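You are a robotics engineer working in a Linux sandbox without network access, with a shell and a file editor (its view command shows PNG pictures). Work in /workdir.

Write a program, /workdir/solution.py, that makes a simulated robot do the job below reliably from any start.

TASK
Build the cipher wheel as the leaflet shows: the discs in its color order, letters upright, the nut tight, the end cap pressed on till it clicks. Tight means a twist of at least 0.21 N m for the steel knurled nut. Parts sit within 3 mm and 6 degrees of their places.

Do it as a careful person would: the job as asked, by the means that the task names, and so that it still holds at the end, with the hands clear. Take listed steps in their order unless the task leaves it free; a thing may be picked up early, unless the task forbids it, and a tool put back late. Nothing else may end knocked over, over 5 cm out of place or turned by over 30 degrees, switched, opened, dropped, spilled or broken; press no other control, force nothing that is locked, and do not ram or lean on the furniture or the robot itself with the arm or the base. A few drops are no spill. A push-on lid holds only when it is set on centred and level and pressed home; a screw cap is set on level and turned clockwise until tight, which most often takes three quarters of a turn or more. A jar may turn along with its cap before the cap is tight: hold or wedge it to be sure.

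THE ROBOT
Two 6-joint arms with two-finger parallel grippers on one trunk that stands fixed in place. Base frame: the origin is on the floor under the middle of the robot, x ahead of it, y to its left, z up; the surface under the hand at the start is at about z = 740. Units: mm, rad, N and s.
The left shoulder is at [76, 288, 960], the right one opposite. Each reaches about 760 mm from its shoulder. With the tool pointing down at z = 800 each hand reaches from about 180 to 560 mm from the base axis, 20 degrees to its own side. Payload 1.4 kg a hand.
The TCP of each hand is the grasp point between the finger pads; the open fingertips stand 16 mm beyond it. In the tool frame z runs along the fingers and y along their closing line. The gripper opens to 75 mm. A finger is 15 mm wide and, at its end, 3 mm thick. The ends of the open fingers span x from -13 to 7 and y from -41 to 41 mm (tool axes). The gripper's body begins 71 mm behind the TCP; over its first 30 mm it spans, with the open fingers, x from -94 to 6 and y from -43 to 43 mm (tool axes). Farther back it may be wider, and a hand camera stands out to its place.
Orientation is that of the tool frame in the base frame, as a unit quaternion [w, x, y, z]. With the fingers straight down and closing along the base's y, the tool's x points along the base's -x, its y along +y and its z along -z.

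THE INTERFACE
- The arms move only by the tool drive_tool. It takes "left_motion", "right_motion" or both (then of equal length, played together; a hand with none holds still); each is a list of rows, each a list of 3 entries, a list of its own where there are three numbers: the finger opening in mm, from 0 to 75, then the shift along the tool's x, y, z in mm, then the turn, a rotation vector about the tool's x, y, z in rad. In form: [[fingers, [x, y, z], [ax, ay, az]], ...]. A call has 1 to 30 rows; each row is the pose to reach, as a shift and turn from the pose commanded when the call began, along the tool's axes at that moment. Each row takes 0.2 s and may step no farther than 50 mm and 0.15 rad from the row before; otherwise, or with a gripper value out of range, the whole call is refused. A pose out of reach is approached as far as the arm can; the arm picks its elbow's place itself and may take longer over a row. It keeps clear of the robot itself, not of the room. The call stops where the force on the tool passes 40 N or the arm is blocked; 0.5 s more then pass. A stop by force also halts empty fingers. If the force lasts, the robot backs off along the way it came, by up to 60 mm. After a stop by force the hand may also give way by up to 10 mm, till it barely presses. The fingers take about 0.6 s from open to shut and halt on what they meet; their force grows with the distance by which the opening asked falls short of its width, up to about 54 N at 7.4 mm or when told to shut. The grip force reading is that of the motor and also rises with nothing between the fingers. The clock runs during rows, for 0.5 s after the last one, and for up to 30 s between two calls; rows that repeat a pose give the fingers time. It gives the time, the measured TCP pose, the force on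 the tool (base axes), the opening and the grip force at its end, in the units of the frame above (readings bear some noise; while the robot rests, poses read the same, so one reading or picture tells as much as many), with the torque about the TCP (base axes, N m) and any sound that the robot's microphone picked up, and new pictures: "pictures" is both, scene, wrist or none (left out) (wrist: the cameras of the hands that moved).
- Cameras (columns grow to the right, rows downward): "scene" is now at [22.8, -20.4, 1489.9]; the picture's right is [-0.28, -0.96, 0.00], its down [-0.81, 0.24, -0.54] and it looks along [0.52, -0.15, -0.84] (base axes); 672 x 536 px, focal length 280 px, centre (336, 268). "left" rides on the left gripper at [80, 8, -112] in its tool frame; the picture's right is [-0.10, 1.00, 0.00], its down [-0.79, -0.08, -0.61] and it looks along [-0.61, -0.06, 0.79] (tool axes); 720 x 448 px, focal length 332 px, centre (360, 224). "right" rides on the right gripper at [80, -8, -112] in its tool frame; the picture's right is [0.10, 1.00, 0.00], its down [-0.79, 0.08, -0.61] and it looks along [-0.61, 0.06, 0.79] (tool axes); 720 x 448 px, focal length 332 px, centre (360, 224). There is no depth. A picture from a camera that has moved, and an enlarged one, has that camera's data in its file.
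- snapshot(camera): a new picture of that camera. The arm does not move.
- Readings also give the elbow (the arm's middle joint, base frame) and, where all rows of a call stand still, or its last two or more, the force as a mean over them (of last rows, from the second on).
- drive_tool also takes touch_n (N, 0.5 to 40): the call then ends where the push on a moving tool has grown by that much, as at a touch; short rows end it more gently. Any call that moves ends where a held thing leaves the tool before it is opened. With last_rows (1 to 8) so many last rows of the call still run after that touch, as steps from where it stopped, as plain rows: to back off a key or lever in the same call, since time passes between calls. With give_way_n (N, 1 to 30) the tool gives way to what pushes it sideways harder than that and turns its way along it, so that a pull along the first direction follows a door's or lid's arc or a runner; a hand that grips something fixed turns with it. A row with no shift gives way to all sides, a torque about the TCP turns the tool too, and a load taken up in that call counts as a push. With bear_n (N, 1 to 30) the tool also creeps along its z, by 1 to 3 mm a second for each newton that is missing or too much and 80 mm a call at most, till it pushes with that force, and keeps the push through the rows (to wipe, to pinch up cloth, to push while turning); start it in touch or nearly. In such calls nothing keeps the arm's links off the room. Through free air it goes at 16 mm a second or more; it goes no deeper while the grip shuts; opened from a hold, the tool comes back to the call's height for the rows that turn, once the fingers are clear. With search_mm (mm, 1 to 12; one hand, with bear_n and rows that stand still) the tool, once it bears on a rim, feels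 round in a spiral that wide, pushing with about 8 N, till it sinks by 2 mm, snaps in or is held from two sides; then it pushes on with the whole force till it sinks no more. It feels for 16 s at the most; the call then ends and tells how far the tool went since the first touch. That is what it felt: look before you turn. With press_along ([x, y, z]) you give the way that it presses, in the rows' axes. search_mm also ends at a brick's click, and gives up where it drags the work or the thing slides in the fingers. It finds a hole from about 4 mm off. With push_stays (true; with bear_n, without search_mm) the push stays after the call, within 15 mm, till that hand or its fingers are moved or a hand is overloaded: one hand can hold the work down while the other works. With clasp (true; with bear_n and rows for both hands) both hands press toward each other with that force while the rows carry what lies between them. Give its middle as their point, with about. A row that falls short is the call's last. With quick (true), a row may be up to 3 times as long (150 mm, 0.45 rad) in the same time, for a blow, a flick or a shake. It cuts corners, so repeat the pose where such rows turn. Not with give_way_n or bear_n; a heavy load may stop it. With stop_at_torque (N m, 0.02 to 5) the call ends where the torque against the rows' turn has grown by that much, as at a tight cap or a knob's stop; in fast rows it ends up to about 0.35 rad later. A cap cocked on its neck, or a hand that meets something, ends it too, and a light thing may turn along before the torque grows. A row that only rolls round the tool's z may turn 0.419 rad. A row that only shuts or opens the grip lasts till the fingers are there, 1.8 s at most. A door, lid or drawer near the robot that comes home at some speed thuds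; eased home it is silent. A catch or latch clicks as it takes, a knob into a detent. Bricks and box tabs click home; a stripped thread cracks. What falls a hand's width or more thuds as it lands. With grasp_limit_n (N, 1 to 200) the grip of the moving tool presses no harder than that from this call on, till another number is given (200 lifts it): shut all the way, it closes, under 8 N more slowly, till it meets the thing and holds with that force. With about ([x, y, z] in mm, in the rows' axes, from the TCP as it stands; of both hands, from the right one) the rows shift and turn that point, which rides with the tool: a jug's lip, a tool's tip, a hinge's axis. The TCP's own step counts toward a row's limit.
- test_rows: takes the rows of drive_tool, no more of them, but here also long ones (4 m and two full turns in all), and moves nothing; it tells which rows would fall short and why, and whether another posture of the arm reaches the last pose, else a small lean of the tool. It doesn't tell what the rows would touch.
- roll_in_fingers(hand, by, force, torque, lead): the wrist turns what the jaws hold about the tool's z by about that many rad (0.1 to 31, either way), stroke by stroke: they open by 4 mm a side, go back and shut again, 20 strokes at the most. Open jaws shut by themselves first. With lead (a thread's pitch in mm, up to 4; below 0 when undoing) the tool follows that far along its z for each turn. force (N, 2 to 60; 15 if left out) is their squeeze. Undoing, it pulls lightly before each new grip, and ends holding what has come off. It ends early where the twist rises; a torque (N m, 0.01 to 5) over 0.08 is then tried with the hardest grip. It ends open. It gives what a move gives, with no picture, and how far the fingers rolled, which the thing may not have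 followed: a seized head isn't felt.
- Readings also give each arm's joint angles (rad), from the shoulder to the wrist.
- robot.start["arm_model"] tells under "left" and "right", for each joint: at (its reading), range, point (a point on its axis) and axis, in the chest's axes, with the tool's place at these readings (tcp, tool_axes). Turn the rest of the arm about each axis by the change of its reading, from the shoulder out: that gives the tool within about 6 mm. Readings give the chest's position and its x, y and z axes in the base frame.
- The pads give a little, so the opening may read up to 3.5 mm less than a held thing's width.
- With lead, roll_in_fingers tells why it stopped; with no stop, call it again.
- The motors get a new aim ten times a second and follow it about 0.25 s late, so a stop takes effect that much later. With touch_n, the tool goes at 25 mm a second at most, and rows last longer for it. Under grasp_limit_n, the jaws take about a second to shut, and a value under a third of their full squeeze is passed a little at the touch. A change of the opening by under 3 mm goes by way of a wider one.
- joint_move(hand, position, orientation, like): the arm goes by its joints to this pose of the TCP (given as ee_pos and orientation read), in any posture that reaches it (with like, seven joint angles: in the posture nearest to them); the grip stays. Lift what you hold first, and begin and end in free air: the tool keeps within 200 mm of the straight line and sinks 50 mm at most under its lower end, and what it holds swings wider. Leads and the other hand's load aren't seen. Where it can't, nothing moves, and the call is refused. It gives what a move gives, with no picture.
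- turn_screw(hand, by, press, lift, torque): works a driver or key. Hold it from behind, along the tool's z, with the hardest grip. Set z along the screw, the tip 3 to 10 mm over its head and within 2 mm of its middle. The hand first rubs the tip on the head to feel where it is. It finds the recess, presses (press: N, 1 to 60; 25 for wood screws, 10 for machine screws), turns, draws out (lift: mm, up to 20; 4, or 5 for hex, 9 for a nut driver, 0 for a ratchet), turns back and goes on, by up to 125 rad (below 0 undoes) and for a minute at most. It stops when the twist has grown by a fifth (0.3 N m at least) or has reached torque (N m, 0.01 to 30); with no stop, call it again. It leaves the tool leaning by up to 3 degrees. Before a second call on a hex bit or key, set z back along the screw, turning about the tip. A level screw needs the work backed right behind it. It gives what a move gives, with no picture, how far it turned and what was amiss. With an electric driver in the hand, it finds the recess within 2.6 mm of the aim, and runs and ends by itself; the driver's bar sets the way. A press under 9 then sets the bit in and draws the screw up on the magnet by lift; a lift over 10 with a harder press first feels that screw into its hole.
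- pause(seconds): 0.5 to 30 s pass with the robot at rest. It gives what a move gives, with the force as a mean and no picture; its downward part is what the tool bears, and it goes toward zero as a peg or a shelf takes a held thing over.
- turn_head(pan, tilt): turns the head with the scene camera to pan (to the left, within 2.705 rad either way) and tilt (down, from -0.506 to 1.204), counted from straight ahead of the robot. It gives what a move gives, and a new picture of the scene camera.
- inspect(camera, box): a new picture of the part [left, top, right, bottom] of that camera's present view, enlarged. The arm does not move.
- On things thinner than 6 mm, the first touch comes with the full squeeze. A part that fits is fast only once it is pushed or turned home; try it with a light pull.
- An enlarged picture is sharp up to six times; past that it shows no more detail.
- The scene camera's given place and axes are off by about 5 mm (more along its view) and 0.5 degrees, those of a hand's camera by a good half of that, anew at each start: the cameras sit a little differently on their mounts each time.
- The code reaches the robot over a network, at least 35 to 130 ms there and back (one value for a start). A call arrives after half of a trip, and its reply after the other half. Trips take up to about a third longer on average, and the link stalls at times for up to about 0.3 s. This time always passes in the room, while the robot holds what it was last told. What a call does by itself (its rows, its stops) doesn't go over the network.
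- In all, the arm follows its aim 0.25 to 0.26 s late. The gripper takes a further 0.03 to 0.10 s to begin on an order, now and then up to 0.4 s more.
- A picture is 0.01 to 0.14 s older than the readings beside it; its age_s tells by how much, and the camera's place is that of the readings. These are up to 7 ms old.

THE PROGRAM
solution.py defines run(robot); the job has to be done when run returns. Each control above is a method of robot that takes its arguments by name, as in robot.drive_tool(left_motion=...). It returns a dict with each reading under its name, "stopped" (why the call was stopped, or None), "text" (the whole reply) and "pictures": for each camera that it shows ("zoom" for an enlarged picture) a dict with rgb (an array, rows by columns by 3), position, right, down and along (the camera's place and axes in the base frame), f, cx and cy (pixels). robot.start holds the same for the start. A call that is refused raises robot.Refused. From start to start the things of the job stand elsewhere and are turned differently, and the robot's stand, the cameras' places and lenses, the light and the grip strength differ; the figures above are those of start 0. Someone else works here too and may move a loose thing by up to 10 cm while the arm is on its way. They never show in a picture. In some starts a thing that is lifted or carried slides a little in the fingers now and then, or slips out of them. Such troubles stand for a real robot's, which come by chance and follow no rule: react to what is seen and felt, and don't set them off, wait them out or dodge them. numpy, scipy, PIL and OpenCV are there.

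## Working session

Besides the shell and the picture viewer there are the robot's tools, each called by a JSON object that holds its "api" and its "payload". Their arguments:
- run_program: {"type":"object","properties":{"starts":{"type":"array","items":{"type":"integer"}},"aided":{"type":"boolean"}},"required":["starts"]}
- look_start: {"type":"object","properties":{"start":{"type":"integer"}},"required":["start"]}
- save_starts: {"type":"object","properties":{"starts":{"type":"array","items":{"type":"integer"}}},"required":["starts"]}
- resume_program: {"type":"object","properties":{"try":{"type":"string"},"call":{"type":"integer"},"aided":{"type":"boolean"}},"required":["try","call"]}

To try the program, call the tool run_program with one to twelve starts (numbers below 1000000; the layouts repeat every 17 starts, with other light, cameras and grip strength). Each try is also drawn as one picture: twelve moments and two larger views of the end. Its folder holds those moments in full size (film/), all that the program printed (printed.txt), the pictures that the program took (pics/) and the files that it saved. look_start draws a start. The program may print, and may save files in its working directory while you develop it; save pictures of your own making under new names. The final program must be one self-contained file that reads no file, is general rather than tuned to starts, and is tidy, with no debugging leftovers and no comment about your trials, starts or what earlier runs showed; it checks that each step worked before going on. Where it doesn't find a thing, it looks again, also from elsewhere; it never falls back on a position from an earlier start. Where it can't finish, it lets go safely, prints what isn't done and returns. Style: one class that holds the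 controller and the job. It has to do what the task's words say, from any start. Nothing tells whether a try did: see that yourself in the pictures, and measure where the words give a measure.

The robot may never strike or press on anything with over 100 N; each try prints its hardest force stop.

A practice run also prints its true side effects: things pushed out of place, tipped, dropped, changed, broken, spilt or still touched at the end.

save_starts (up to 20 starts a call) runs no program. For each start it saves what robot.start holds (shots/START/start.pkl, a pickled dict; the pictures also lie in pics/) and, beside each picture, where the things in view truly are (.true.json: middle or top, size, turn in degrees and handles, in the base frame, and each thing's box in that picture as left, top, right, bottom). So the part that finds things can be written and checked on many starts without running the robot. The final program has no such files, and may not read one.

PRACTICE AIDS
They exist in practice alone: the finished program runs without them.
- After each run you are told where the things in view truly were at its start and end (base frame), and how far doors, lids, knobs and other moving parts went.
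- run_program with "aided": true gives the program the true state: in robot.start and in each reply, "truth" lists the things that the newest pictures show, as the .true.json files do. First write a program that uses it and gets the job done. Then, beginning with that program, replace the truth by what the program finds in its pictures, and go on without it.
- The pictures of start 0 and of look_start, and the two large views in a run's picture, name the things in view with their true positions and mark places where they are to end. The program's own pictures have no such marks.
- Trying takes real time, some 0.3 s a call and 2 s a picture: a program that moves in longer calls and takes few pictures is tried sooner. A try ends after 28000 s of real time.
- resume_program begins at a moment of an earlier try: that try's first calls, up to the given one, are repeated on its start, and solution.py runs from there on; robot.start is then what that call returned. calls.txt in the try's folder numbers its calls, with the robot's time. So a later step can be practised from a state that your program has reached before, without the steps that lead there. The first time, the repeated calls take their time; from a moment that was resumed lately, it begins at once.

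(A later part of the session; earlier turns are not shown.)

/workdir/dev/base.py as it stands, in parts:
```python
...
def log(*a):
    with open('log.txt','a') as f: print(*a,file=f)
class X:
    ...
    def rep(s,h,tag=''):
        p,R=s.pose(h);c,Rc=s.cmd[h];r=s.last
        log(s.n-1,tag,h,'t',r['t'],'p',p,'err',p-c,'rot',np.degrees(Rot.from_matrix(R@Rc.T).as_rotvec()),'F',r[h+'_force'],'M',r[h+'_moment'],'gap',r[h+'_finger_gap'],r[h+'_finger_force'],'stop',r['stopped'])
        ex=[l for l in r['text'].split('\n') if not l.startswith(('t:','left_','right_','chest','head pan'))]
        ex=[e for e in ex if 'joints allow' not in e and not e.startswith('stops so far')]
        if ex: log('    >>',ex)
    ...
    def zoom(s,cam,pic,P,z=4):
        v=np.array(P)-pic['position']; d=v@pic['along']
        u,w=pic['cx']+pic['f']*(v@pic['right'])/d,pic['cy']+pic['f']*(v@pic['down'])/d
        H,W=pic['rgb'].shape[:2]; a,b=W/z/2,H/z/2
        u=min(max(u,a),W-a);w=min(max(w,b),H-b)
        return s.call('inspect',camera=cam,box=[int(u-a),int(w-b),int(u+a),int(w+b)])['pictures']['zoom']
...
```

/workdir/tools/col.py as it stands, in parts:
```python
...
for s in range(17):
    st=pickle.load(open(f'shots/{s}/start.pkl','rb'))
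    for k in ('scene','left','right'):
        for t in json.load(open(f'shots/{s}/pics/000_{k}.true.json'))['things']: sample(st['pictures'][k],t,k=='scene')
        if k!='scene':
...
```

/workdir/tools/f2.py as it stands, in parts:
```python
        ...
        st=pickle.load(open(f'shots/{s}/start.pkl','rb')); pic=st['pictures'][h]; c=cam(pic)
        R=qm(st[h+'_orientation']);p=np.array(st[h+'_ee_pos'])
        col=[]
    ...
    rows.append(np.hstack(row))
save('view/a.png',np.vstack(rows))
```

```bash
mkdir -p /workdir/src && cd /workdir && cat > src/a_head.py <<'E'
"""Builds the cipher wheel with two arms: discs, posts, bridge, nut and end cap on the foot.

The head camera finds the parts. A hand camera then measures each part before it is grasped, and
again, together with the foot, before it is set on. Lengths are in mm, angles in rad. A tool pose
is the vector (x, y, z, yaw, tilt, side); a part's origin is the middle of its underside.
"""
import math
from collections import namedtuple
from types import SimpleNamespace

import cv2
import numpy as np
from scipy import ndimage
from scipy.spatial.transform import Rotation

DEGREE = math.pi / 180
UP = np.array([0.0, 0.0, 1.0])
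TABLE = 740.0
SIDE = {"left": 1, "right": -1}

# The leaflet's order of the discs, from the foot up.
DISC_ORDER = ("blue", "yellow", "red", "white", "purple", "orange", "teal")

# Hue, hue tolerance, saturation range and brightness range of the surfaces.
COLOURS = {
    "blue": (216, 18, 0.40, 1.0, 0.10, 1.0),
    "yellow": (52, 11, 0.40, 1.0, 0.25, 1.0),
    "red": (2, 7, 0.42, 1.0, 0.20, 1.0),
    "white": (0, 180, 0.0, 0.25, 0.35, 1.0),
    "purple": (272, 25, 0.28, 1.0, 0.12, 1.0),
    "orange": (28, 9, 0.68, 1.0, 0.20, 1.0),
    "teal": (177, 16, 0.40, 1.0, 0.20, 1.0),
    "steel": (0, 180, 0.0, 0.27, 0.10, 1.0),
    "maple": (44, 11, 0.18, 0.56, 0.30, 1.0),
    "green": (128, 48, 0.12, 0.60, 0.06, 0.60),
    "brass": (36, 20, 0.70, 1.0, 0.10, 1.0),
    "grey": (0, 180, 0.0, 0.32, 0.12, 0.75),
}

# An upright cylinder (size: radius) or box (size: half length, half width), centred at x on the
# part's long axis. Holes in its top are (x, radius); bevel rounds its (lower, upper) rim.
Solid = namedtuple("Solid", "low high size colour x holes bevel", defaults=(0.0, (), (0.0, 0.0)))

PLATE_TOP, AXLE_TOP, DISC_HEIGHT, TENON, POST_SPAN, HOLDER_SPAN = 17.0, 141.0, 12.0, 10.0, 40.0, 24.0
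PLATE = Solid(0, PLATE_TOP, (60, 40), "green", holes=((-POST_SPAN, 4), (POST_SPAN, 4)))
HOLDER = Solid(0, 16, (45, 17), "grey", holes=((-HOLDER_SPAN, 4), (HOLDER_SPAN, 4)))
DISC = Solid(0, DISC_HEIGHT, (24,), None, holes=((0, 4.3),), bevel=(1.0, 1.0))
BRIDGE = Solid(0, 10, (52, 12), "maple", holes=((-POST_SPAN, 4.3), (0, 4.3), (POST_SPAN, 4.3)))
NUT = Solid(0, 14, (15,), "steel", holes=((0, 4.4),))
CAP = Solid(0, 20, (8,), "white", bevel=(0.0, 7.0))
POST = (Solid(TENON, 96, (7,), "brass"), Solid(0, TENON, (3.5,), None), Solid(96, 106, (3.5,), None))
E
cat > src/b_vision.py <<'E'


# ---------------------------------------------------------------- geometry

def turned(vector):
    return Rotation.from_rotvec(vector).as_matrix()


def unit(vectors):
    return vectors / np.maximum(np.linalg.norm(vectors, axis=-1, keepdims=True), 1e-9)


def wrapped(angle, period=2 * math.pi):
    return (angle + period / 2) % period - period / 2


def grid(*axes):
    return np.stack(np.meshgrid(*axes, indexing="ij"), -1).reshape(-1, len(axes)).astype(float)


def spread(half, step):
    return np.arange(-(half // step), half // step + 1) * float(step)


def frame(origin, yaw=0.0, axes=None):
    return SimpleNamespace(origin=np.array(origin, float), axes=turned(yaw * UP) if axes is None else axes)


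def to_world(place, points):
    return place.origin + np.asarray(points, float) @ place.axes.T


def to_local(place, points):
    return (np.asarray(points, float) - place.origin) @ place.axes


def yaw_of(place):
    return math.atan2(place.axes[1, 0], place.axes[0, 0])


def moved(solids, height, x=0.0):
    return [s._replace(low=s.low + height, high=s.high + height, x=s.x + x) for s in solids]


def box_distance(*excess):
    """Signed distance from a box, given how far the points lie outside it along each axis."""
    outside = np.sqrt(sum(np.maximum(e, 0) ** 2 for e in excess))
    return outside + np.minimum(np.maximum.reduce(excess), 0)


def solid_distance(solid, points):
    x, y, z = points[..., 0] - solid.x, points[..., 1], points[..., 2]
    height = np.maximum(solid.low - z, z - solid.high)
    if len(solid.size) == 2:
        return box_distance(abs(x) - solid.size[0], abs(y) - solid.size[1], height)
    bevel = np.where(z > (solid.low + solid.high) / 2, solid.bevel[1], solid.bevel[0])
    return box_distance(np.hypot(x, y) - solid.size[0] + bevel, height + bevel) - bevel


def circle(x, z, radius, angles=np.linspace(0, 2 * math.pi, 49)):
    return np.stack(np.broadcast_arrays(x + radius * np.cos(angles), radius * np.sin(angles), z), -1)


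def outline(solid, z):
    if len(solid.size) == 1:
        return [circle(solid.x, z, solid.size[0])]
    a, b = solid.size
    corners = np.array([[a, b, z], [-a, b, z], [-a, -b, z], [a, -b, z], [a, b, z]]) + [solid.x, 0, 0]
    return [corners[i:i + 2] for i in range(4)]


def along(lines, spacing):
    """Evenly spaced points on the lines, and the lines' directions there."""
    points, tangents = [], []
    for line in lines:
        run = np.r_[0, np.cumsum(np.linalg.norm(np.diff(line, axis=0), axis=1))]
        count = max(2, round(run[-1] / spacing))
        at = (np.arange(count) + 0.5) * run[-1] / count
        before, after = (np.stack([np.interp(at + d, run, c) for c in line.T], -1) for d in (-0.2, 0.2))
        points.append((before + after) / 2)
        tangents.append(unit(after - before))
    return np.vstack(points), np.vstack(tangents)


def edge_lines(solid, eye):
    """The lines on which a solid shows edges to the eye; with no eye, those of its top face."""
    holes = [circle(solid.x + x, solid.high, radius) for x, radius in solid.holes]
    if eye is None:
        return outline(solid, solid.high - solid.bevel[1]) + holes
    if len(solid.size) == 2:
        top, bottom = outline(solid, solid.high), outline(solid, solid.low)
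        return top + bottom + holes + [np.array([a[0], b[0]]) for a, b in zip(top, bottom)]
    radius, (lower, upper) = solid.size[0], solid.bevel
    towards, distance = math.atan2(eye[1], eye[0] - solid.x), math.hypot(eye[1], eye[0] - solid.x)
    half = math.acos(min(radius / max(distance, 1e-3), 0.99))
    near, far = towards + np.linspace(-half, half, 25), towards + np.linspace(half, 2 * math.pi - half, 25)
    lines = [circle(solid.x, np.array([solid.low + lower, solid.high - upper]), radius, a) for a in near[[0, -1]]]
    for angles, z, bevel in ((near, solid.low + lower, lower), (far, solid.high - upper, upper)):
        slope = np.arctan2(radius - distance * np.cos(angles - towards), eye[2] - z)
        lines.append(circle(solid.x, z + bevel * np.sin(slope), radius - bevel + bevel * np.cos(slope), angles))
    if upper < radius / 2:
        lines.append(circle(solid.x, solid.high - upper, radius, near))
    return lines + holes


def unhidden(points, eye, solids):
    rays = points[:, None] + unit(eye - points)[:, None] * np.r_[1:12:1.5, 12:150:4][:, None]
    return np.all([solid_distance(solid, rays).min(1) > -0.25 for solid in solids], axis=0)


def face_points(solid):
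    """Points of a solid that show its colour."""
    if len(solid.size) == 2:
        return grid(np.linspace(-0.85, 0.85, 6) * solid.size[0] + solid.x,
                    np.array([-0.6, 0.6]) * solid.size[1], [solid.high])
    if solid.holes:
        return circle(solid.x, solid.high, 0.62 * solid.size[0], np.arange(10) * math.pi / 5)
    return grid([solid.x], [0], np.linspace(0.7 * solid.low + 0.3 * solid.high, solid.high - 3, 6))


def surface_points(solids, spacing=7.0):
    points = []
    for solid in solids:
        ring = along(outline(solid, 0), min(spacing, solid.size[0]))[0]
        points += [ring + z * UP for z in np.arange(solid.high, solid.low, -spacing)]
        points.append((ring + [solid.x, 0, 0])[::2] / 2 + solid.high * UP)
    return np.vstack(points)


# ---------------------------------------------------------------- pictures

def make_view(picture):
    """A picture with its camera, its colours and the direction of its edges."""
    left, _, right = np.linalg.svd(np.array([picture["right"], picture["down"], picture["along"]], float).T)
    rgb = np.asarray(picture["rgb"], np.float32) / 255
    lab = cv2.GaussianBlur(cv2.cvtColor(rgb, cv2.COLOR_RGB2Lab), (0, 0), 0.7)
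    gx, gy = cv2.Sobel(lab, cv2.CV_32F, 1, 0) / 8, cv2.Sobel(lab, cv2.CV_32F, 0, 1) / 8
    xx, yy, xy = (gx * gx).sum(2), (gy * gy).sum(2), (gx * gy).sum(2)
    contrast = np.sqrt(xx + yy) + 1e-3
    grain = np.dstack([xx - yy, 2 * xy]) / (contrast * (contrast + 2.5))[..., None]
    return SimpleNamespace(
        origin=np.array(picture["position"], float), axes=left @ right, focal=picture["f"],
        centre=np.array([picture["cx"], picture["cy"]]) - 0.5, rgb=rgb, lab=lab, contrast=contrast,
        hsv=cv2.cvtColor(cv2.GaussianBlur(rgb, (0, 0), 1.0), cv2.COLOR_RGB2HSV), grain=grain,
        clear=np.ones(contrast.shape, np.uint8))


def project(view, points):
    local = to_local(view, points)
    return view.centre + view.focal * local[..., :2] / np.maximum(local[..., 2:], 1.0)


def on_level(view, pixels, z):
    rays = np.c_[(np.asarray(pixels, float) - view.centre) / view.focal, np.ones(len(pixels))] @ view.axes.T
    return view.origin + rays * (z - view.origin[2]) / np.minimum(rays[:, 2:], -0.05)


def pixels_at(image, pixels):
    """The image's values at the nearest pixels, and zero outside it."""
    u, v = np.rint(pixels[..., 0]).astype(int), np.rint(pixels[..., 1]).astype(int)
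    inside = (u > 1) & (v > 1) & (u < image.shape[1] - 2) & (v < image.shape[0] - 2)
    values = image[v * inside, u * inside]
    return values * (inside if image.ndim == 2 else inside[..., None])


def paint_hull(image, view, points, value, margin=0):
    hull = cv2.convexHull(np.clip(project(view, points), -5000, 5000).astype(np.int32))
    cv2.fillConvexPoly(image, hull, value)
    if margin:
        cv2.polylines(image, [hull], True, value, 2 * margin)


def colour_match(hsv, colour):
    hue, tolerance, least, most, darkest, brightest = COLOURS[colour]
    excess = np.maximum.reduce([
        (abs(wrapped(hsv[..., 0] - hue, 360)) - tolerance) / 5,
        (least - hsv[..., 1]) / 0.1, (hsv[..., 1] - most) / 0.1,
        (darkest - hsv[..., 2]) / 0.05, (hsv[..., 2] - brightest) / 0.1])
    return np.clip(1 - excess, 0, 1)


def edge_match(view, grain, points, tangents):
    """How well each point lies on an edge that runs along its tangent, from -1 to 1."""
    pixels = project(view, points)
    du, dv = np.moveaxis(unit(project(view, points + tangents) - pixels), -1, 0)
    found = pixels_at(grain, pixels)
    return found[..., 0] * (dv * dv - du * du) - found[..., 1] * 2 * du * dv


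def visible_edges(view, solids, place, pixel_spacing):
    eye = to_local(place, view.origin)
    spacing = pixel_spacing * np.linalg.norm(eye - solids[0].high * UP) / view.focal
    points, tangents = along([line for solid in solids for line in edge_lines(solid, eye)], spacing)
    keep = unhidden(points, eye, solids) & (pixels_at(view.clear, project(view, to_world(place, points))) > 0)
    return points[keep], tangents[keep]


def shown_colour(view, solid, place):
    pixels = project(view, to_world(place, face_points(solid)))
    seen = pixels_at(view.clear, pixels) > 0
    return colour_match(pixels_at(view.hsv, pixels[seen]), solid.colour).mean() if seen.any() else 0.0


def scan(view, solids, origins, yaws, count=1, axes=np.eye(3), blur=1.5, top_only=False, colour_weight=0.3):
    """The places, among all origins and yaws, at which the solids match the picture best."""
    grain = cv2.GaussianBlur(view.grain, (0, 0), blur) * view.clear[..., None]
    shade = (colour_match(view.hsv, solids[0].colour) * view.clear).astype(np.float32)
    scores = np.zeros((len(yaws), len(origins)))
    for score, yaw in zip(scores, yaws):
        place = frame(origins.mean(0), axes=axes @ turned(yaw * UP))
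        if top_only:
            points, tangents = along(edge_lines(solids[0], None), sum(solids[0].size) / 6)
        else:
            points, tangents = visible_edges(view, solids, place, 4)
            keep = slice(None, None, len(points) // 70 + 1)
            points, tangents = points[keep], tangents[keep]
        if not len(points):
            continue
        points, tangents, face = points @ place.axes.T, tangents @ place.axes.T, face_points(solids[0]) @ place.axes.T
        for start in range(0, len(origins), 4000):
            batch = origins[start:start + 4000, None]
            score[start:start + 4000] = (edge_match(view, grain, batch + points, tangents).mean(1)
                                         + colour_weight * pixels_at(shade, project(view, batch + face)).mean(1))
    places, best = [], scores.max(0)
    while len(places) < count and best.max() > -1:
        k = best.argmax()
        places.append(frame(origins[k], axes=axes @ turned(yaws[scores[:, k].argmax()] * UP)))
        best[np.linalg.norm((origins - origins[k])[:, :2], axis=1) < max(solids[0].size[-1], 12)] = -1
    return places


def nearest_edges(view, pixels, normals, width):
    """The offset along each normal to the likeliest edge, and how far that edge can be trusted."""
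    steps = np.arange(-math.ceil(2.5 * width) - 2, math.ceil(2.5 * width) + 2.1, 0.5)
    at = (pixels[:, None] + normals[:, None] * steps[:, None]).astype(np.float32)
    values = cv2.remap(view.lab, at[..., 0], at[..., 1], cv2.INTER_LINEAR, borderMode=cv2.BORDER_REPLICATE)
    slope, steps = np.linalg.norm(values[:, 4:] - values[:, :-4], axis=2), steps[2:-2]
    before, here, after = slope[:, :-2], slope[:, 1:-1], slope[:, 2:]
    trust = here ** 2 / (here ** 2 + 36) * (here >= before) * (here > after) * pixels_at(view.clear, at[:, 3:-3])
    best = np.argmax(trust * here ** 0.3 * np.exp(-(steps[1:-1] / (2 * width)) ** 2), axis=1)
    before, here, after, trust = (a[np.arange(len(best)), best] for a in (before, here, after, trust))
    return steps[1:-1][best] + 0.25 * (before - after) / np.minimum(before - 2 * here + after, -1e-6), trust


def fit_edges(view, edges_at, guess, doubt, pivot=None, doubt_axes=np.eye(3), widths=(4, 3, 2, 1.4, 1, 1), start=None):
    """Moves a model until its edges lie on the picture's.

    doubt holds how far the guess may be off: three shifts, and three turns about the pivot, along
    doubt_axes. The result carries its share of matched edges as quality, and its own doubt.
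    """
    doubt = np.array(doubt, float)
    pivot = np.zeros(3) if pivot is None else to_local(guess, pivot)
    place = frame((start or guess).origin, axes=(start or guess).axes)
    place.quality, place.doubt = 0.0, doubt
    for width in widths:
        points, tangents = edges_at(place)
        if len(points) < 8:
            place.quality = 0.0
            break
        points, tangents, centre = to_world(place, points), tangents @ place.axes.T, to_world(place, pivot)
        pixels, depth = project(view, points), to_local(view, points)[:, 2:]
        normals = unit(project(view, points + 0.1 * tangents) - pixels)[:, ::-1] * [1, -1]
        offsets, trust = nearest_edges(view, pixels, normals, width)
        pull = np.c_[normals * view.focal, -(normals * (pixels - view.centre)).sum(1)] / depth @ view.axes.T
        jacobian = np.c_[pull @ doubt_axes, np.cross(points - centre, pull) @ doubt_axes] * doubt
        so_far = np.r_[(centre - to_world(guess, pivot)) @ doubt_axes,
                       Rotation.from_matrix(place.axes @ guess.axes.T).as_rotvec() @ doubt_axes] / doubt
        step = np.zeros(6)
        for scale in (1.5, 1, 0.7, 0.5, 0.5, 0.5):
            weights = trust / (1 + ((offsets - jacobian @ step) / (scale * width)) ** 2) ** 2 / width ** 2
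            information = jacobian.T @ (jacobian * weights[:, None]) + np.eye(6)
            step = np.linalg.solve(information, jacobian.T @ (weights * offsets) - so_far)
        place.axes = turned(doubt_axes @ (step * doubt)[3:]) @ place.axes
        place.origin = centre + doubt_axes @ (step * doubt)[:3] - place.axes @ pivot
        place.quality = float(np.mean(trust * (abs(offsets - jacobian @ step) < 1)))
        place.doubt = np.sqrt(np.diag(np.linalg.inv(information))) * doubt
    return place


def fit_solids(view, solids, guess, doubt, **options):
    return fit_edges(view, lambda place: visible_edges(view, solids, place, 3), guess, doubt, **options)
E
cat > tools/dbg.py <<'E'
import sys,pickle,glob,json,time,numpy as np,cv2,math
np.set_printoptions(precision=2,suppress=True,linewidth=170)
for f in sorted(glob.glob('/workdir/src/[a-y]_*.py')): exec(compile(open(f).read(),f,'exec'))
def load(d):
    out=[]
    with open(d+'/log.pkl','rb') as f:
        while True:
            try: out.append(pickle.load(f))
            except EOFError: return out
def canvas(view,scale=2):
    im=(view.rgb*255).astype(np.uint8)
    return cv2.resize(im,None,fx=scale,fy=scale,interpolation=cv2.INTER_CUBIC)
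def dots(img,view,P,col=(255,0,255),r=12):
    scale=img.shape[0]/view.rgb.shape[0]
    for u in (project(view,P)+.5)*scale-.5:
        if abs(u).max()<1e4: cv2.circle(img,(int(u[0]*16),int(u[1]*16)),r,col,-1,cv2.LINE_AA,4)
def show(img,view,solids,place,col=(255,0,255)):
    dots(img,view,to_world(place,visible_edges(view,solids,place,3)[0]),col)
def save(f,img): cv2.imwrite(f,img[...,::-1])
def qm(q): return Rotation.from_quat([q[1],q[2],q[3],q[0]]).as_matrix()
E
cat > tools/f3.py <<'E'
exec(open('/workdir/tools/dbg.py').read())
def tip_lines(g,v):
    L=[]
    for s in (-1,1):
        m=np.array([1,s,1]);o=np.array([0,s*g,0])
        a,b,c,d,e=[np.array(p,float)*m+o for p in ([6,v[0],v[1]],[6,v[2],0],[6,0,v[1]],[v[3],0,v[1]],[v[4],0,-10])]
        L+=[np.array([a,b]),np.array([a,c]),np.array([c,d]),np.array([d,e])]
    return L
v=np.array([2.5,16,5,-8,-19.])
data=[]
for s in range(17):
    st=pickle.load(open(f'shots/{s}/start.pkl','rb'))
    for h in SIDE: data.append((h,make_view(st['pictures'][h]),frame(st[h+'_ee_pos'],axes=qm(st[h+'_orientation'])),st[h+'_finger_gap']/2))
for it in range(4):
    res=[];offs=[];A=[];B=[];tiles=[]
    for h,view,tool,g in data:
        P,T=along(tip_lines(g,v),.8)
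        O=to_world(tool,grid(spread(6,1),spread(6,1),spread(6,1)))
        gr=cv2.GaussianBlur(view.grain,(0,0),1)
        sc=edge_match(view,gr,O[:,None]+P@tool.axes.T,T@tool.axes.T).mean(1)
        st=frame(O[sc.argmax()],axes=tool.axes)
        pl=fit_edges(view,lambda p:(P,T),tool,[3,3,3,.004,.004,.004],doubt_axes=tool.axes,widths=(2,1.4,1,1),start=st)
        offs.append([*to_local(tool,pl.origin),pl.quality])
        W=to_world(pl,P);px=project(view,W);n=unit(project(view,W+.1*T@pl.axes.T)-px)[:,::-1]*[1,-1]
        o,tr=nearest_edges(view,px,n,1.2)
        P0=along(tip_lines(g,v),.8)[0]
        J=[]
        for k in range(5):
            P1=along(tip_lines(g,v+np.eye(5)[k]*1e-3),.8)[0]
            J.append(((project(view,to_world(pl,P1))-px)*n).sum(1)/1e-3 if len(P1)==len(P) else 0*o)
        w=tr/(1+o*o)
        A.append(np.array(J).T*w[:,None]);B.append(o*w)
        img=canvas(view,4);dots(img,view,W,r=14)
        tiles.append(np.hstack([img[165*4:240*4,245*4:310*4],img[165*4:240*4,415*4:480*4]]))
    offs=np.array(offs);dv=np.linalg.lstsq(np.vstack(A),np.concatenate(B),rcond=None)[0]
    print(v,'mean',offs.mean(0),'sd',offs.std(0),'minq',np.sort(offs[:,3])[:5])
    v=v+dv
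print(offs[::2].mean(0),offs[1::2].mean(0))
save('view/a.png',np.vstack([np.hstack(tiles[i*3:i*3+3]) for i in range(3)]))
E
python tools/f3.py
```

```text
[  2.5  16.    5.   -8.  -19. ] mean [ 1.12  0.08 -1.52  0.59] sd [2.13 1.76 2.49 0.07] minq [0.4  0.42 0.48 0.48 0.49]
[  2.38  15.8    5.19  -8.   -21.41] mean [ 1.07  0.09 -1.32  0.65] sd [2.16 1.75 2.5  0.08] minq [0.46 0.47 0.5  0.52 0.55]
[  2.39  15.56   5.24  -8.   -23.38] mean [ 1.01  0.09 -1.06  0.76] sd [2.17 1.74 2.51 0.08] minq [0.57 0.6  0.61 0.61 0.65]
[  2.45  15.29   5.26  -8.   -24.43] mean [ 0.96  0.1  -0.88  0.81] sd [2.18 1.73 2.55 0.09] minq [0.61 0.62 0.64 0.66 0.72]
[ 1.37  0.16 -1.74  0.87] [ 0.55  0.03 -0.02  0.75]
```

View /workdir/view/a.png

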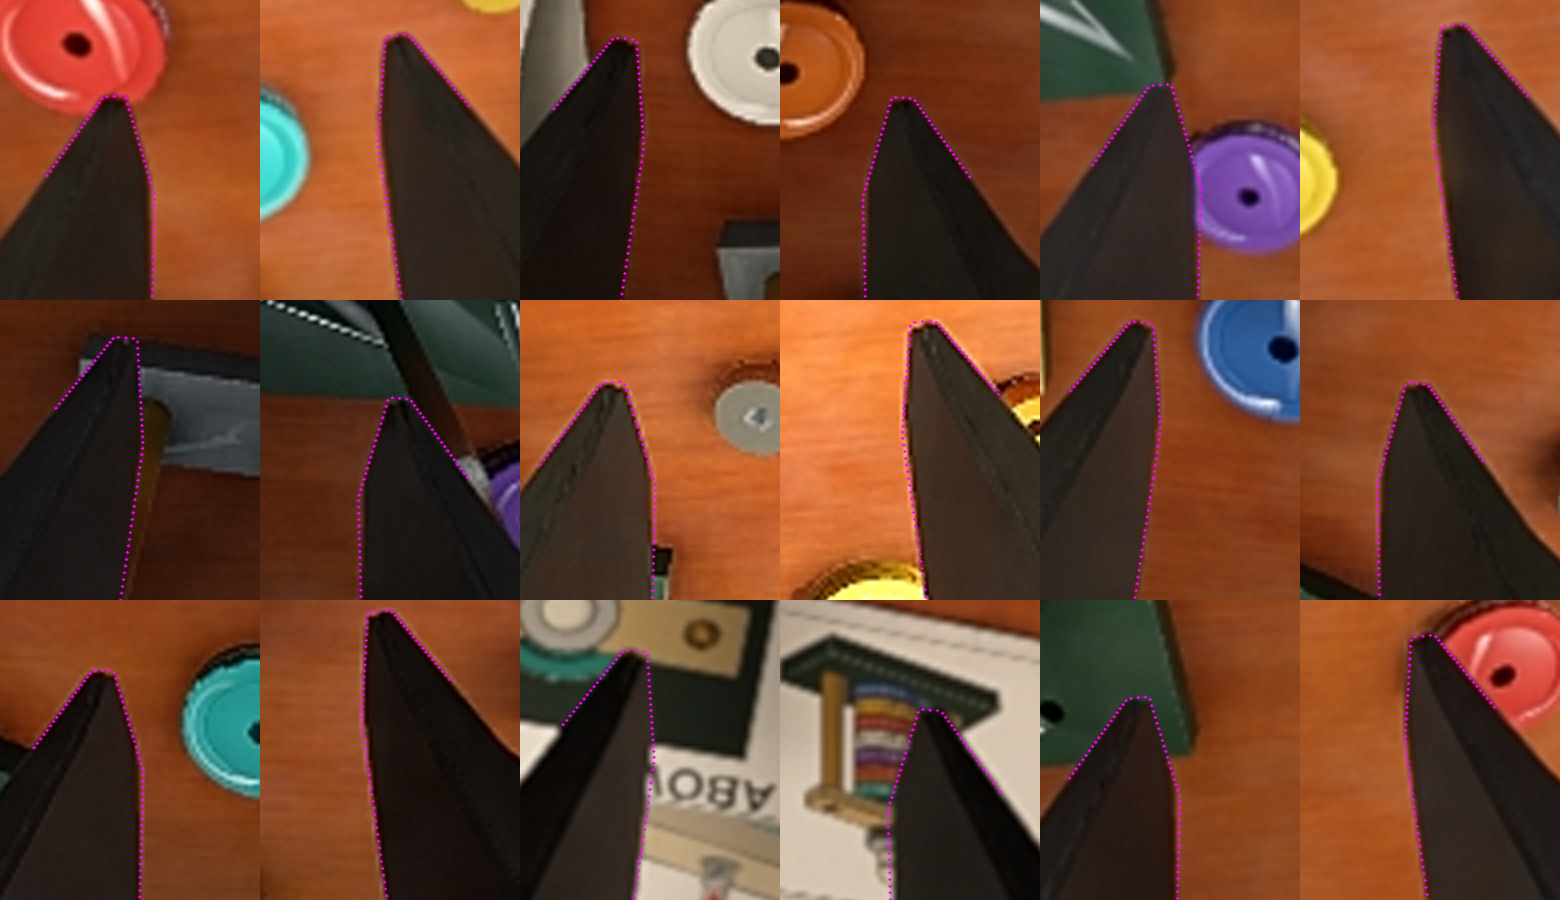

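```bash
cd /workdir && cat > src/c_find.py <<'E'


# ---------------------------------------------------------------- finding things

def table_mask(view):
    """Pixels of bare table: wide, smooth regions in the table's main colour, glare and shade included."""
    middle = pixels_at(view.hsv, project(view, grid(np.arange(380, 640, 8), spread(320, 8), [TABLE])))
    hue, saturation = np.median(middle[:, :2], axis=0)
    wood = (abs(wrapped(view.hsv[..., 0] - hue, 360)) < 11) & (view.hsv[..., 1] > 0.5 * saturation)
    regions, count = ndimage.label(view.contrast < 2.6)
    index = np.arange(count + 1)
    good = (np.bincount(regions.ravel()) > 1200) & (ndimage.mean(wood, regions, index) > 0.6) & (index > 0)
    table = ndimage.binary_dilation(good[regions], iterations=3, mask=wood | good[regions])
    return ndimage.binary_closing(table, iterations=2)


def table_extent(view, table):
    """A test whether points lie at least a margin inside the table's outline."""
    pixels = np.argwhere(table)[:, ::-1]
    hull = cv2.convexHull(on_level(view, pixels, TABLE)[:, :2].astype(np.float32))
    return lambda points, margin=0: np.array(
        [cv2.pointPolygonTest(hull, (float(x), float(y)), True) > margin for x, y in points[:, :2]])


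def clutter_points(view, table, on_table):
    """Points on the highest things that could stand where the picture shows no bare table."""
    xs, ys, heights = np.arange(180, 800, 10), spread(700, 10), np.arange(0, 290, 12)
    ground = grid(xs, ys, [TABLE])
    covered = ~pixels_at(table, project(view, ground[:, None] + heights[:, None] * UP))
    levels = (np.cumprod(covered, axis=1).sum(1) * on_table(ground, 4)).reshape(len(xs), len(ys))
    filled = levels[..., None] > np.arange(len(heights))
    i, j, k = np.nonzero(filled & ~ndimage.binary_erosion(filled))
    return np.c_[xs[i], ys[j], TABLE + heights[k]].astype(float)


def match_of(view, solids, place):
    """One figure for how well a fitted model explains the picture."""
    points, tangents = visible_edges(view, solids, place, 3)
    if len(points) < 8:
        return 0.0
    edges = edge_match(view, view.grain, to_world(place, points), tangents @ place.axes.T).mean()
    return edges * (0.4 + 0.6 * np.mean([shown_colour(view, s, place) for s in solids if s.colour]))


def search_table(view, solids, origins, count=4):
    """Candidates for a thing that stands on the table, the best first."""
    main = solids[0]
    shade = colour_match(view.hsv, main.colour).astype(np.float32)
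    probe = circle(0, main.high, 0.62 * main.size[-1], np.arange(8) * math.pi / 4)
    origins = origins[pixels_at(shade, project(view, origins[:, None] + probe)).mean(1) > 0.45]
    if not len(origins):
        return []
    yaws = np.arange(0, 180, 5) * DEGREE if len(main.size) == 2 else [0.0]
    found = []
    for place in scan(view, solids, origins, yaws, count, top_only=True):
        turn = 0.1 if len(main.size) == 2 else 1e-4
        place = fit_solids(view, solids, place, [4, 4, 1, 1e-4, 1e-4, turn], widths=(3, 2, 1.2, 1))
        place.match = match_of(view, solids, place)
        found.append(place)
    return sorted(found, key=lambda place: -place.match)


def foot_solids(discs=(), posts=(), bridge=False, nut=None):
    """The foot with what has been set on it; nut is the height of the nut's underside."""
    solids, top = [PLATE], PLATE_TOP + DISC_HEIGHT * len(discs)
    if discs:
        solids.append(DISC._replace(low=PLATE_TOP, high=top, colour=discs[-1]))
    for x in posts:
        solids += moved([POST[0], POST[2]], PLATE_TOP - TENON, x)
    if bridge:
        solids += moved([BRIDGE], BRIDGE_SEAT)
        top = solids[-1].high
    if nut is not None:
        solids += moved([NUT._replace(colour=None)], nut)
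        top = solids[-1].high
    if top < THREAD_TOP:
        solids.append(Solid(top, THREAD_TOP, (4,), None))
    return solids + [Solid(max(top, THREAD_TOP), AXLE_TOP, (3,), None, bevel=(0.0, 1.5))]


def holder_solids(slots):
    return [HOLDER] + [s for x in slots for s in moved([POST[0], POST[2]], HOLDER.high - TENON, x)]
E
cat >> src/a_head.py <<'E'
BRIDGE_SEAT, THREAD_TOP = 103.0, 122.0
E
cat > tools/s1.py <<'E'
exec(open('/workdir/tools/dbg.py').read())
K={c+' cipher disc':[DISC._replace(colour=c)] for c in DISC_ORDER}
K.update({'green iron foot':foot_solids(),'maple bridge':[BRIDGE],'steel knurled nut':[NUT],'white end cap':[CAP],'post holder':holder_solids([-24,24])})
tiles=[];t2=[]
for d in sorted(glob.glob('runs/013*')):
    L=load(d);truth={}
    for n,tag,r,_ in L:
        for t in r.get('truth',[]) or []: truth[t['name']]=t
    wide=make_view([r['pictures']['scene'] for n,tag,r,_ in L if tag=='turn_head'][0])
    zs=[make_view(r['pictures']['zoom']) for n,tag,r,_ in L if tag=='inspect'][:2]
    t0=time.time();table=table_mask(wide);on=table_extent(wide,table)
    O=grid(np.arange(190,700,2.5),spread(520,2.5),[TABLE])
    ims=[canvas(z,1) for z in zs];out=[]
    t3=table.astype(np.uint8)
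    for name,sol in K.items():
        c=[]
        for z,im in zip(zs,ims):
            c+=[(p,z,im) for p in search_table(z,sol,O[pixels_at(z.clear,project(z,O))>0])]
        c.sort(key=lambda a:-a[0].match)
        if not c: out.append(name[:9]+' none');continue
        p,z,im=c[0];show(im,z,sol,p)
        for s in sol: paint_hull(t3,wide,to_world(p,surface_points([s])),1,3)
        e=p.origin[:2]-truth[name]['centre'][:2] if name in truth else np.nan
        sec=[q for q,_,_ in c if np.linalg.norm(q.origin-p.origin)>15]
        out.append('%s %.2f/%.2f %s'%(name[:7],p.match,sec[0].match if sec else 0,np.round(e).astype(int)))
    C=clutter_points(wide,t3>0,on)
    print(d,'%.1fs'%(time.time()-t0),len(C),'; '.join(out))
    w=canvas(wide,1);w[t3==0]=w[t3==0]*.4+np.array([0,0,140])
    H=np.zeros((63,141));np.maximum.at(H,(((800-C[:,0])/10).astype(int),((700-C[:,1])/10).astype(int)),C[:,2]-TABLE+25)
    H=cv2.resize(cv2.applyColorMap((H*.8).astype(np.uint8),cv2.COLORMAP_JET)[...,::-1],(672,300),interpolation=cv2.INTER_NEAREST)
    tiles.append(np.hstack([w[60:360],H]));t2.append(np.hstack(ims))
save('view/a.png',np.vstack(tiles));save('view/b.png',np.vstack(t2[1:4]))
E
python tools/s1.py
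```

```text
runs/013_start17 19.9s 10715 blue ci 0.83/0.17 [4 3]; yellow  0.78/-0.00 [4 1]; red cip 0.70/0.26 [5 2]; white c 0.85/0.32 [4 3]; purple  0.80/0.09 [5 1]; orange  0.61/0.25 [4 2]; teal ci 0.87/0.21 [5 1]; green i 0.63/0.21 [4 2]; maple b 0.22/0.19 [ 2 11]; steel k 0.76/0.56 [5 1]; white e 0.80/0.44 [5 1]; post ho 0.64/0.13 [3 2]
runs/013_start18 27.0s 11120 blue ci 0.85/-0.02 [-4 -9]; yellow  0.78/0.14 [ -9 -14]; red cip 0.73/0.04 [ -5 -10]; white c 0.82/0.30 [-5 -8]; purple  0.82/0.01 [ -8 -12]; orange  0.75/0.25 [ -4 -10]; teal ci 0.81/0.19 [ -7 -13]; green i 0.60/0.21 [-6 -9]; maple b 0.77/0.38 [ -5 -11]; steel k 0.72/0.42 [ -6 -14]; white e 0.61/0.56 [ -6 -16]; post ho 0.54/0.14 [-6 -9]
runs/013_start19 17.9s 5849 blue ci 0.87/0.12 [-7  9]; yellow  0.67/0.00 [-10  12]; red cip 0.67/0.18 [-10  11]; white c 0.85/0.25 [-9  9]; purple  0.84/-0.03 [-8 11]; orange  0.62/0.18 [-9 10]; teal ci 0.86/-0.07 [-10  11]; green i 0.67/0.23 [-7 11]; maple b 0.81/0.41 [-7  8]; steel k 0.73/0.35 [-9 10]; white e 0.82/0.44 [-9 12]; post ho 0.62/0.13 [-8 10]
runs/013_start20 15.4s 5866 blue ci 0.86/-0.02 [4 1]; yellow  0.78/0.15 [-1  2]; red cip 0.78/0.14 [0 3]; white c 0.84/0.24 [2 3]; purple  0.87/-0.02 [0 2]; orange  0.73/0.27 [3 2]; teal ci 0.87/0.20 [0 3]; green i 0.59/0.31 [2 3]; maple b 0.84/0.41 [2 1]; steel k 0.72/0.38 [-1  4]; white e 0.81/0.42 [-1  2]; post ho 0.68/0.15 [2 3]
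runs/013_start21 23.3s 8570 blue ci 0.87/-0.02 [5 7]; yellow  0.79/0.20 [ 2 11]; red cip 0.72/0.07 [ 2 12]; white c 0.86/0.35 [5 8]; purple  0.82/-0.09 [1 9]; orange  0.77/0.25 [5 8]; teal ci 0.88/0.18 [3 8]; green i 0.67/0.20 [ 4 10]; maple b 0.81/0.39 [3 9]; steel k 0.74/0.40 [3 9]; white e 0.77/0.56 [ 2 11]; post ho 0.60/0.12 [ 5 10]
runs/013_start23 22.5s 8290 blue ci 0.81/0.07 [ 6 -8]; yellow  0.60/0.03 [  8 -10]; red cip 0.65/0.06 [ 9 -9]; white c 0.86/0.27 [ 6 -8]; purple  0.85/-0.02 [ 8 -9]; orange  0.70/0.22 [ 7 -9]; teal ci 0.77/0.20 [ 8 -9]; green i 0.66/0.28 [ 8 -9]; maple b 0.81/0.34 [ 7 -8]; steel k 0.75/0.36 [ 8 -8]; white e 0.68/0.46 [ 7 -8]; post ho 0.59/0.10 [ 7 -9]
```

View /workdir/view/a.png

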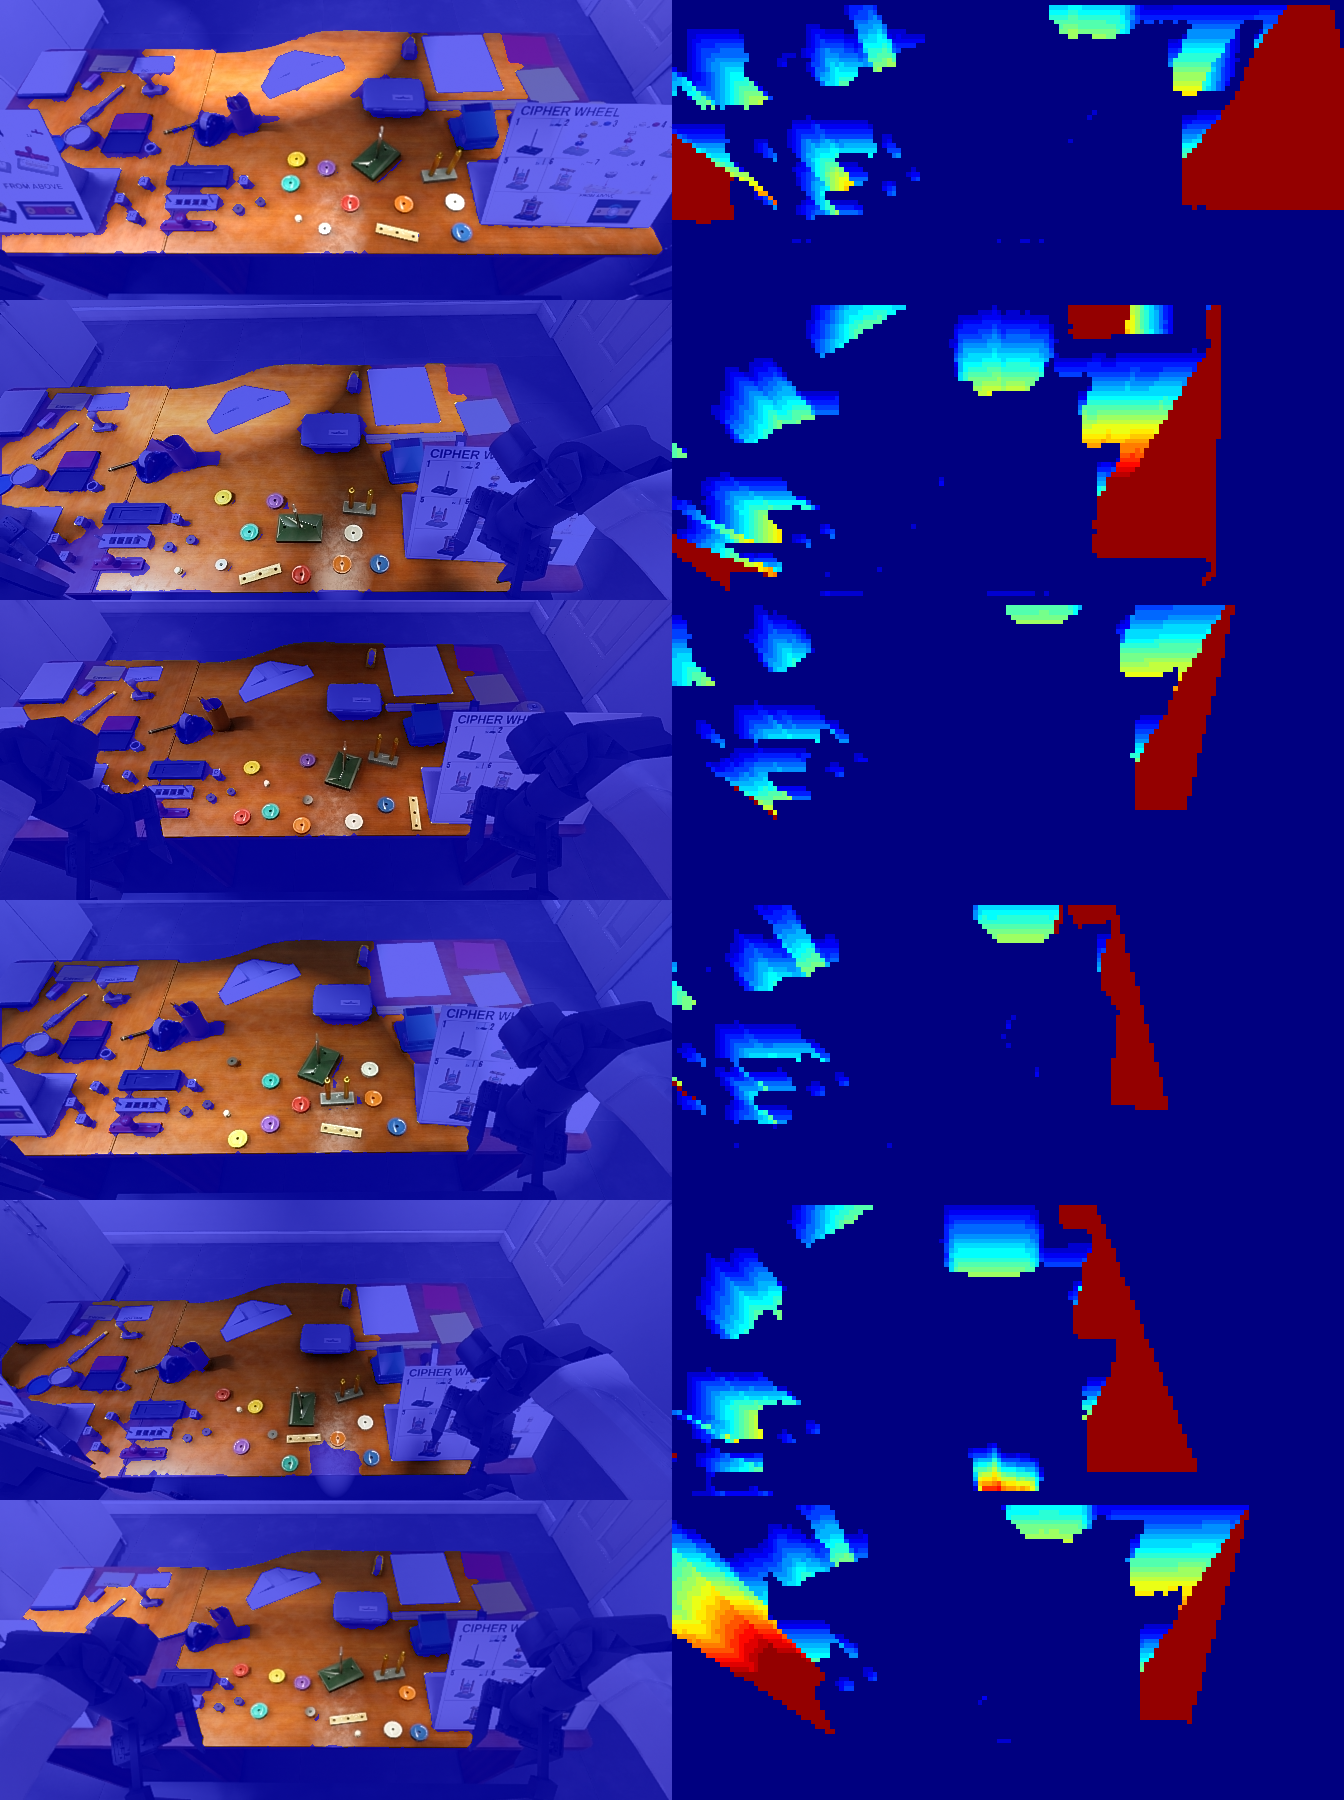

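```bash
cd /workdir && python - <<'E'
import re
s=open('src/b_vision.py').read()
old=s[s.index('def pixels_at'):s.index('def paint_hull')]
new='''def pixels_at(image, pixels):
    """The image's values at the nearest pixels, and zero outside it."""
    shape, count = pixels.shape[:-1], pixels.size // 2
    rows = np.resize(pixels.astype(np.float32, copy=False), (count // 1024 + 1, 1024, 2))
    values = cv2.remap(image, rows, None, cv2.INTER_NEAREST)
    return values.reshape(-1, *image.shape[2:])[:count].reshape(shape + image.shape[2:])


'''
s=s.replace(old,new)
s=s.replace("clear=np.ones(contrast.shape, np.uint8))","clear=np.pad(np.ones(np.subtract(contrast.shape, 4), np.uint8), 2))")
old=s[s.index('def project'):s.index('def on_level')]
new='''def project(view, points, shifts=None):
    """The pixels of the points; with shifts, one row of them for each shift."""
    local = to_local(view, points)
    if shifts is not None:
        local = (shifts @ view.axes).astype(np.float32)[:, None] + local.astype(np.float32)
    return view.centre.astype(local.dtype) + local[..., :2] * (view.focal / np.maximum(local[..., 2:], 1.0))


'''
s=s.replace(old,new)
old=s[s.index('def edge_match'):s.index('def visible_edges')]
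new='''def edge_match(view, grain, points, tangents, shifts=np.zeros((1, 3))):
    """For each shift, how well the points lie on edges that run along their tangents, from -1 to 1."""
    pixels = project(view, points, shifts)
    du, dv = np.moveaxis(project(view, points + tangents, shifts) - pixels, -1, 0)
    found = pixels_at(grain, pixels)
    return ((found[..., 0] * (dv * dv - du * du) - found[..., 1] * 2 * du * dv) / (du * du + dv * dv + 1e-9)).mean(1)


'''
s=s.replace(old,new)
old=s[s.index('        if not len(points):\n            continue'):s.index('    places, best = []')]
new='''        if not len(points):
            continue
        colour = pixels_at(shade, project(view, face_points(solids[0]) @ place.axes.T, origins)).mean(1)
        likely = colour >= least_colour
        if likely.any():
            score[likely] = 0.3 * colour[likely] + edge_match(
                view, grain, points @ place.axes.T, tangents @ place.axes.T, origins[likely])
'''
s=s.replace(old,new).replace("colour_weight=0.3","least_colour=0.0").replace("best.max() > -1:","best.max() > 0:").replace("max(solids[0].size[-1], 12)] = -1","max(solids[0].size[-1], 12)] = 0")
open('src/b_vision.py','w').write(s)
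s=open('src/c_find.py').read()
s=s.replace("tangents @ place.axes.T).mean()\n","tangents @ place.axes.T)[0]\n")
s=s.replace("project(view, origins[:, None] + probe)","project(view, probe, origins)")
s=s.replace("count, top_only=True)","count, blur=2, top_only=True, least_colour=0.5)").replace("np.arange(0, 180, 5)","np.arange(0, 180, 6)")
s=s.replace("covered = ~pixels_at(table, project(view, ground[:, None] + heights[:, None] * UP))","covered = pixels_at(np.uint8(~table), project(view, heights[:, None] * UP, ground))")
s=s.replace("view.contrast < 2.6","view.contrast < 1.6 + 0.035 * view.lab[..., 0]")
old=s[s.index('def table_extent'):s.index('def clutter_points')]
new='''def table_outline(view, table):
    """The table's convex outline, as rows (a, b, c) with a x + b y + c <= 0 inside."""
    rim = np.argwhere(table & ~ndimage.binary_erosion(table))[:, ::-1]
    return ConvexHull(on_level(view, rim, TABLE)[:, :2]).equations


def depth_inside(outline_rows, points):
    return -(points[:, :2] @ outline_rows[:, :2].T + outline_rows[:, 2]).max(1)


'''
s=s.replace(old,new).replace("table, on_table):","table, outline_rows):").replace("on_table(ground, 4)","(depth_inside(outline_rows, ground) > 4)")
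open('src/c_find.py','w').write(s)
s=open('src/a_head.py').read()
s=s.replace("from scipy.spatial.transform","from scipy.spatial import ConvexHull\nfrom scipy.spatial.transform").replace('"maple": (44, 11, 0.18','"maple": (47, 14, 0.15')
open('src/a_head.py','w').write(s)
s=open('tools/s1.py').read()
s=s.replace("table_extent","table_outline").replace("np.arange(190,700,2.5),spread(520,2.5),[TABLE])","np.arange(190,700,3),spread(520,3),[TABLE]);O=O[depth_inside(on,O)>-5]")
open('tools/s1.py','w').write(s)
E
python -m cProfile -s tottime tools/s1.py | head -24 | cut -c1-420
```

```text
runs/013_start17 5.6s 9951 blue ci 0.83/0.17 [4 3]; yellow  0.78/-0.00 [5 1]; red cip 0.70/0.24 [5 2]; white c 0.85/0.32 [4 3]; purple  0.80/0.00 [5 1]; orange  0.61/0.25 [4 2]; teal ci 0.87/0.20 [5 1]; green i 0.63/0.25 [4 2]; maple b 0.59/0.20 [5 2]; steel k 0.76/0.55 [5 1]; white e 0.80/0.48 [5 1]; post ho 0.64/0.13 [3 2]
runs/013_start18 8.9s 10168 blue ci 0.85/-0.01 [-4 -9]; yellow  0.78/0.17 [ -9 -14]; red cip 0.73/0.00 [ -5 -10]; white c 0.82/0.32 [-5 -8]; purple  0.82/0.02 [ -8 -12]; orange  0.74/0.23 [ -4 -10]; teal ci 0.81/0.19 [ -7 -13]; green i 0.60/0.20 [-6 -9]; maple b 0.77/0.39 [ -5 -11]; steel k 0.71/0.38 [ -6 -14]; white e 0.63/0.55 [ -6 -16]; post ho 0.54/0.14 [-6 -9]
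runs/013_start19 5.8s 6093 blue ci 0.87/0.01 [-7  8]; yellow  0.67/0.00 [-10  12]; red cip 0.67/0.17 [-10  11]; white c 0.85/0.25 [-9  9]; purple  0.84/0.04 [-8 11]; orange  0.62/0.19 [-9 10]; teal ci 0.86/0.00 [-10  11]; green i 0.66/0.22 [-7 11]; maple b 0.81/0.32 [-7  8]; steel k 0.74/0.37 [-9 10]; white e 0.82/0.46 [-9 12]; post ho 0.62/0.13 [-8 10]
runs/013_start20 6.3s 6178 blue ci 0.86/0.00 [4 1]; yellow  0.78/0.17 [-1  2]; red cip 0.78/0.16 [0 3]; white c 0.84/0.22 [2 3]; purple  0.87/0.00 [0 2]; orange  0.73/0.26 [3 2]; teal ci 0.87/0.21 [0 3]; green i 0.59/0.23 [2 3]; maple b 0.83/0.41 [2 1]; steel k 0.73/0.38 [-1  4]; white e 0.81/0.40 [-1  2]; post ho 0.68/0.15 [2 3]
runs/013_start21 9.1s 9629 blue ci 0.87/0.00 [5 7]; yellow  0.79/0.35 [ 2 11]; red cip 0.72/0.07 [ 2 12]; white c 0.86/0.32 [5 8]; purple  0.82/0.00 [1 9]; orange  0.77/0.25 [5 8]; teal ci 0.88/0.19 [3 8]; green i 0.67/0.23 [ 4 10]; maple b 0.82/0.33 [3 9]; steel k 0.73/0.40 [3 9]; white e 0.77/0.55 [ 2 11]; post ho 0.60/0.12 [ 5 10]
runs/013_start23 7.5s 10851 blue ci 0.81/0.00 [ 6 -8]; yellow  0.60/0.00 [  8 -10]; red cip 0.65/0.03 [ 9 -9]; white c 0.86/0.21 [ 6 -8]; purple  0.85/0.00 [ 8 -9]; orange  0.70/0.21 [ 7 -9]; teal ci 0.77/0.20 [ 8 -9]; green i 0.66/0.28 [ 8 -9]; maple b 0.81/0.36 [ 7 -8]; steel k 0.75/0.39 [ 8 -8]; white e 0.68/0.50 [ 7 -8]; post ho 0.59/0.11 [ 7 -9]
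         6701562 function calls (6685333 primitive calls) in 46.688 seconds

   Ordered by: internal time

   ncalls  tottime  percall  cumtime  percall filename:lineno(function)
    10645   10.806    0.001   11.224    0.001 b_vision.py:148(project)
   108289    3.160    0.000    3.160    0.000 {method 'reduce' of 'numpy.ufunc' objects}
      796    1.847    0.002    1.847    0.002 b_vision.py:13(wrapped)
     9494    1.681    0.000    1.681    0.000 {remap}
      790    1.587    0.002    4.437    0.006 b_vision.py:176(colour_match)
     3608    1.377    0.000    2.276    0.001 b_vision.py:51(solid_distance)
     3427    1.273    0.000    8.889    0.003 b_vision.py:72(along)
    97059    1.226    0.000    3.552    0.000 b_vision.py:79(<genexpr>)
     1485    1.166    0.001    9.224    0.006 b_vision.py:185(edge_match)
      420    1.145    0.003   14.720    0.035 b_vision.py:248(fit_edges)
    86176    1.095    0.000    1.244    0.000 shape_base.py:380(stack)
    39577    1.048    0.000    1.418    0.000 _index_tricks_impl.py:344(__getitem__)
      132    0.933    0.007   18.432    0.140 b_vision.py:207(scan)
```

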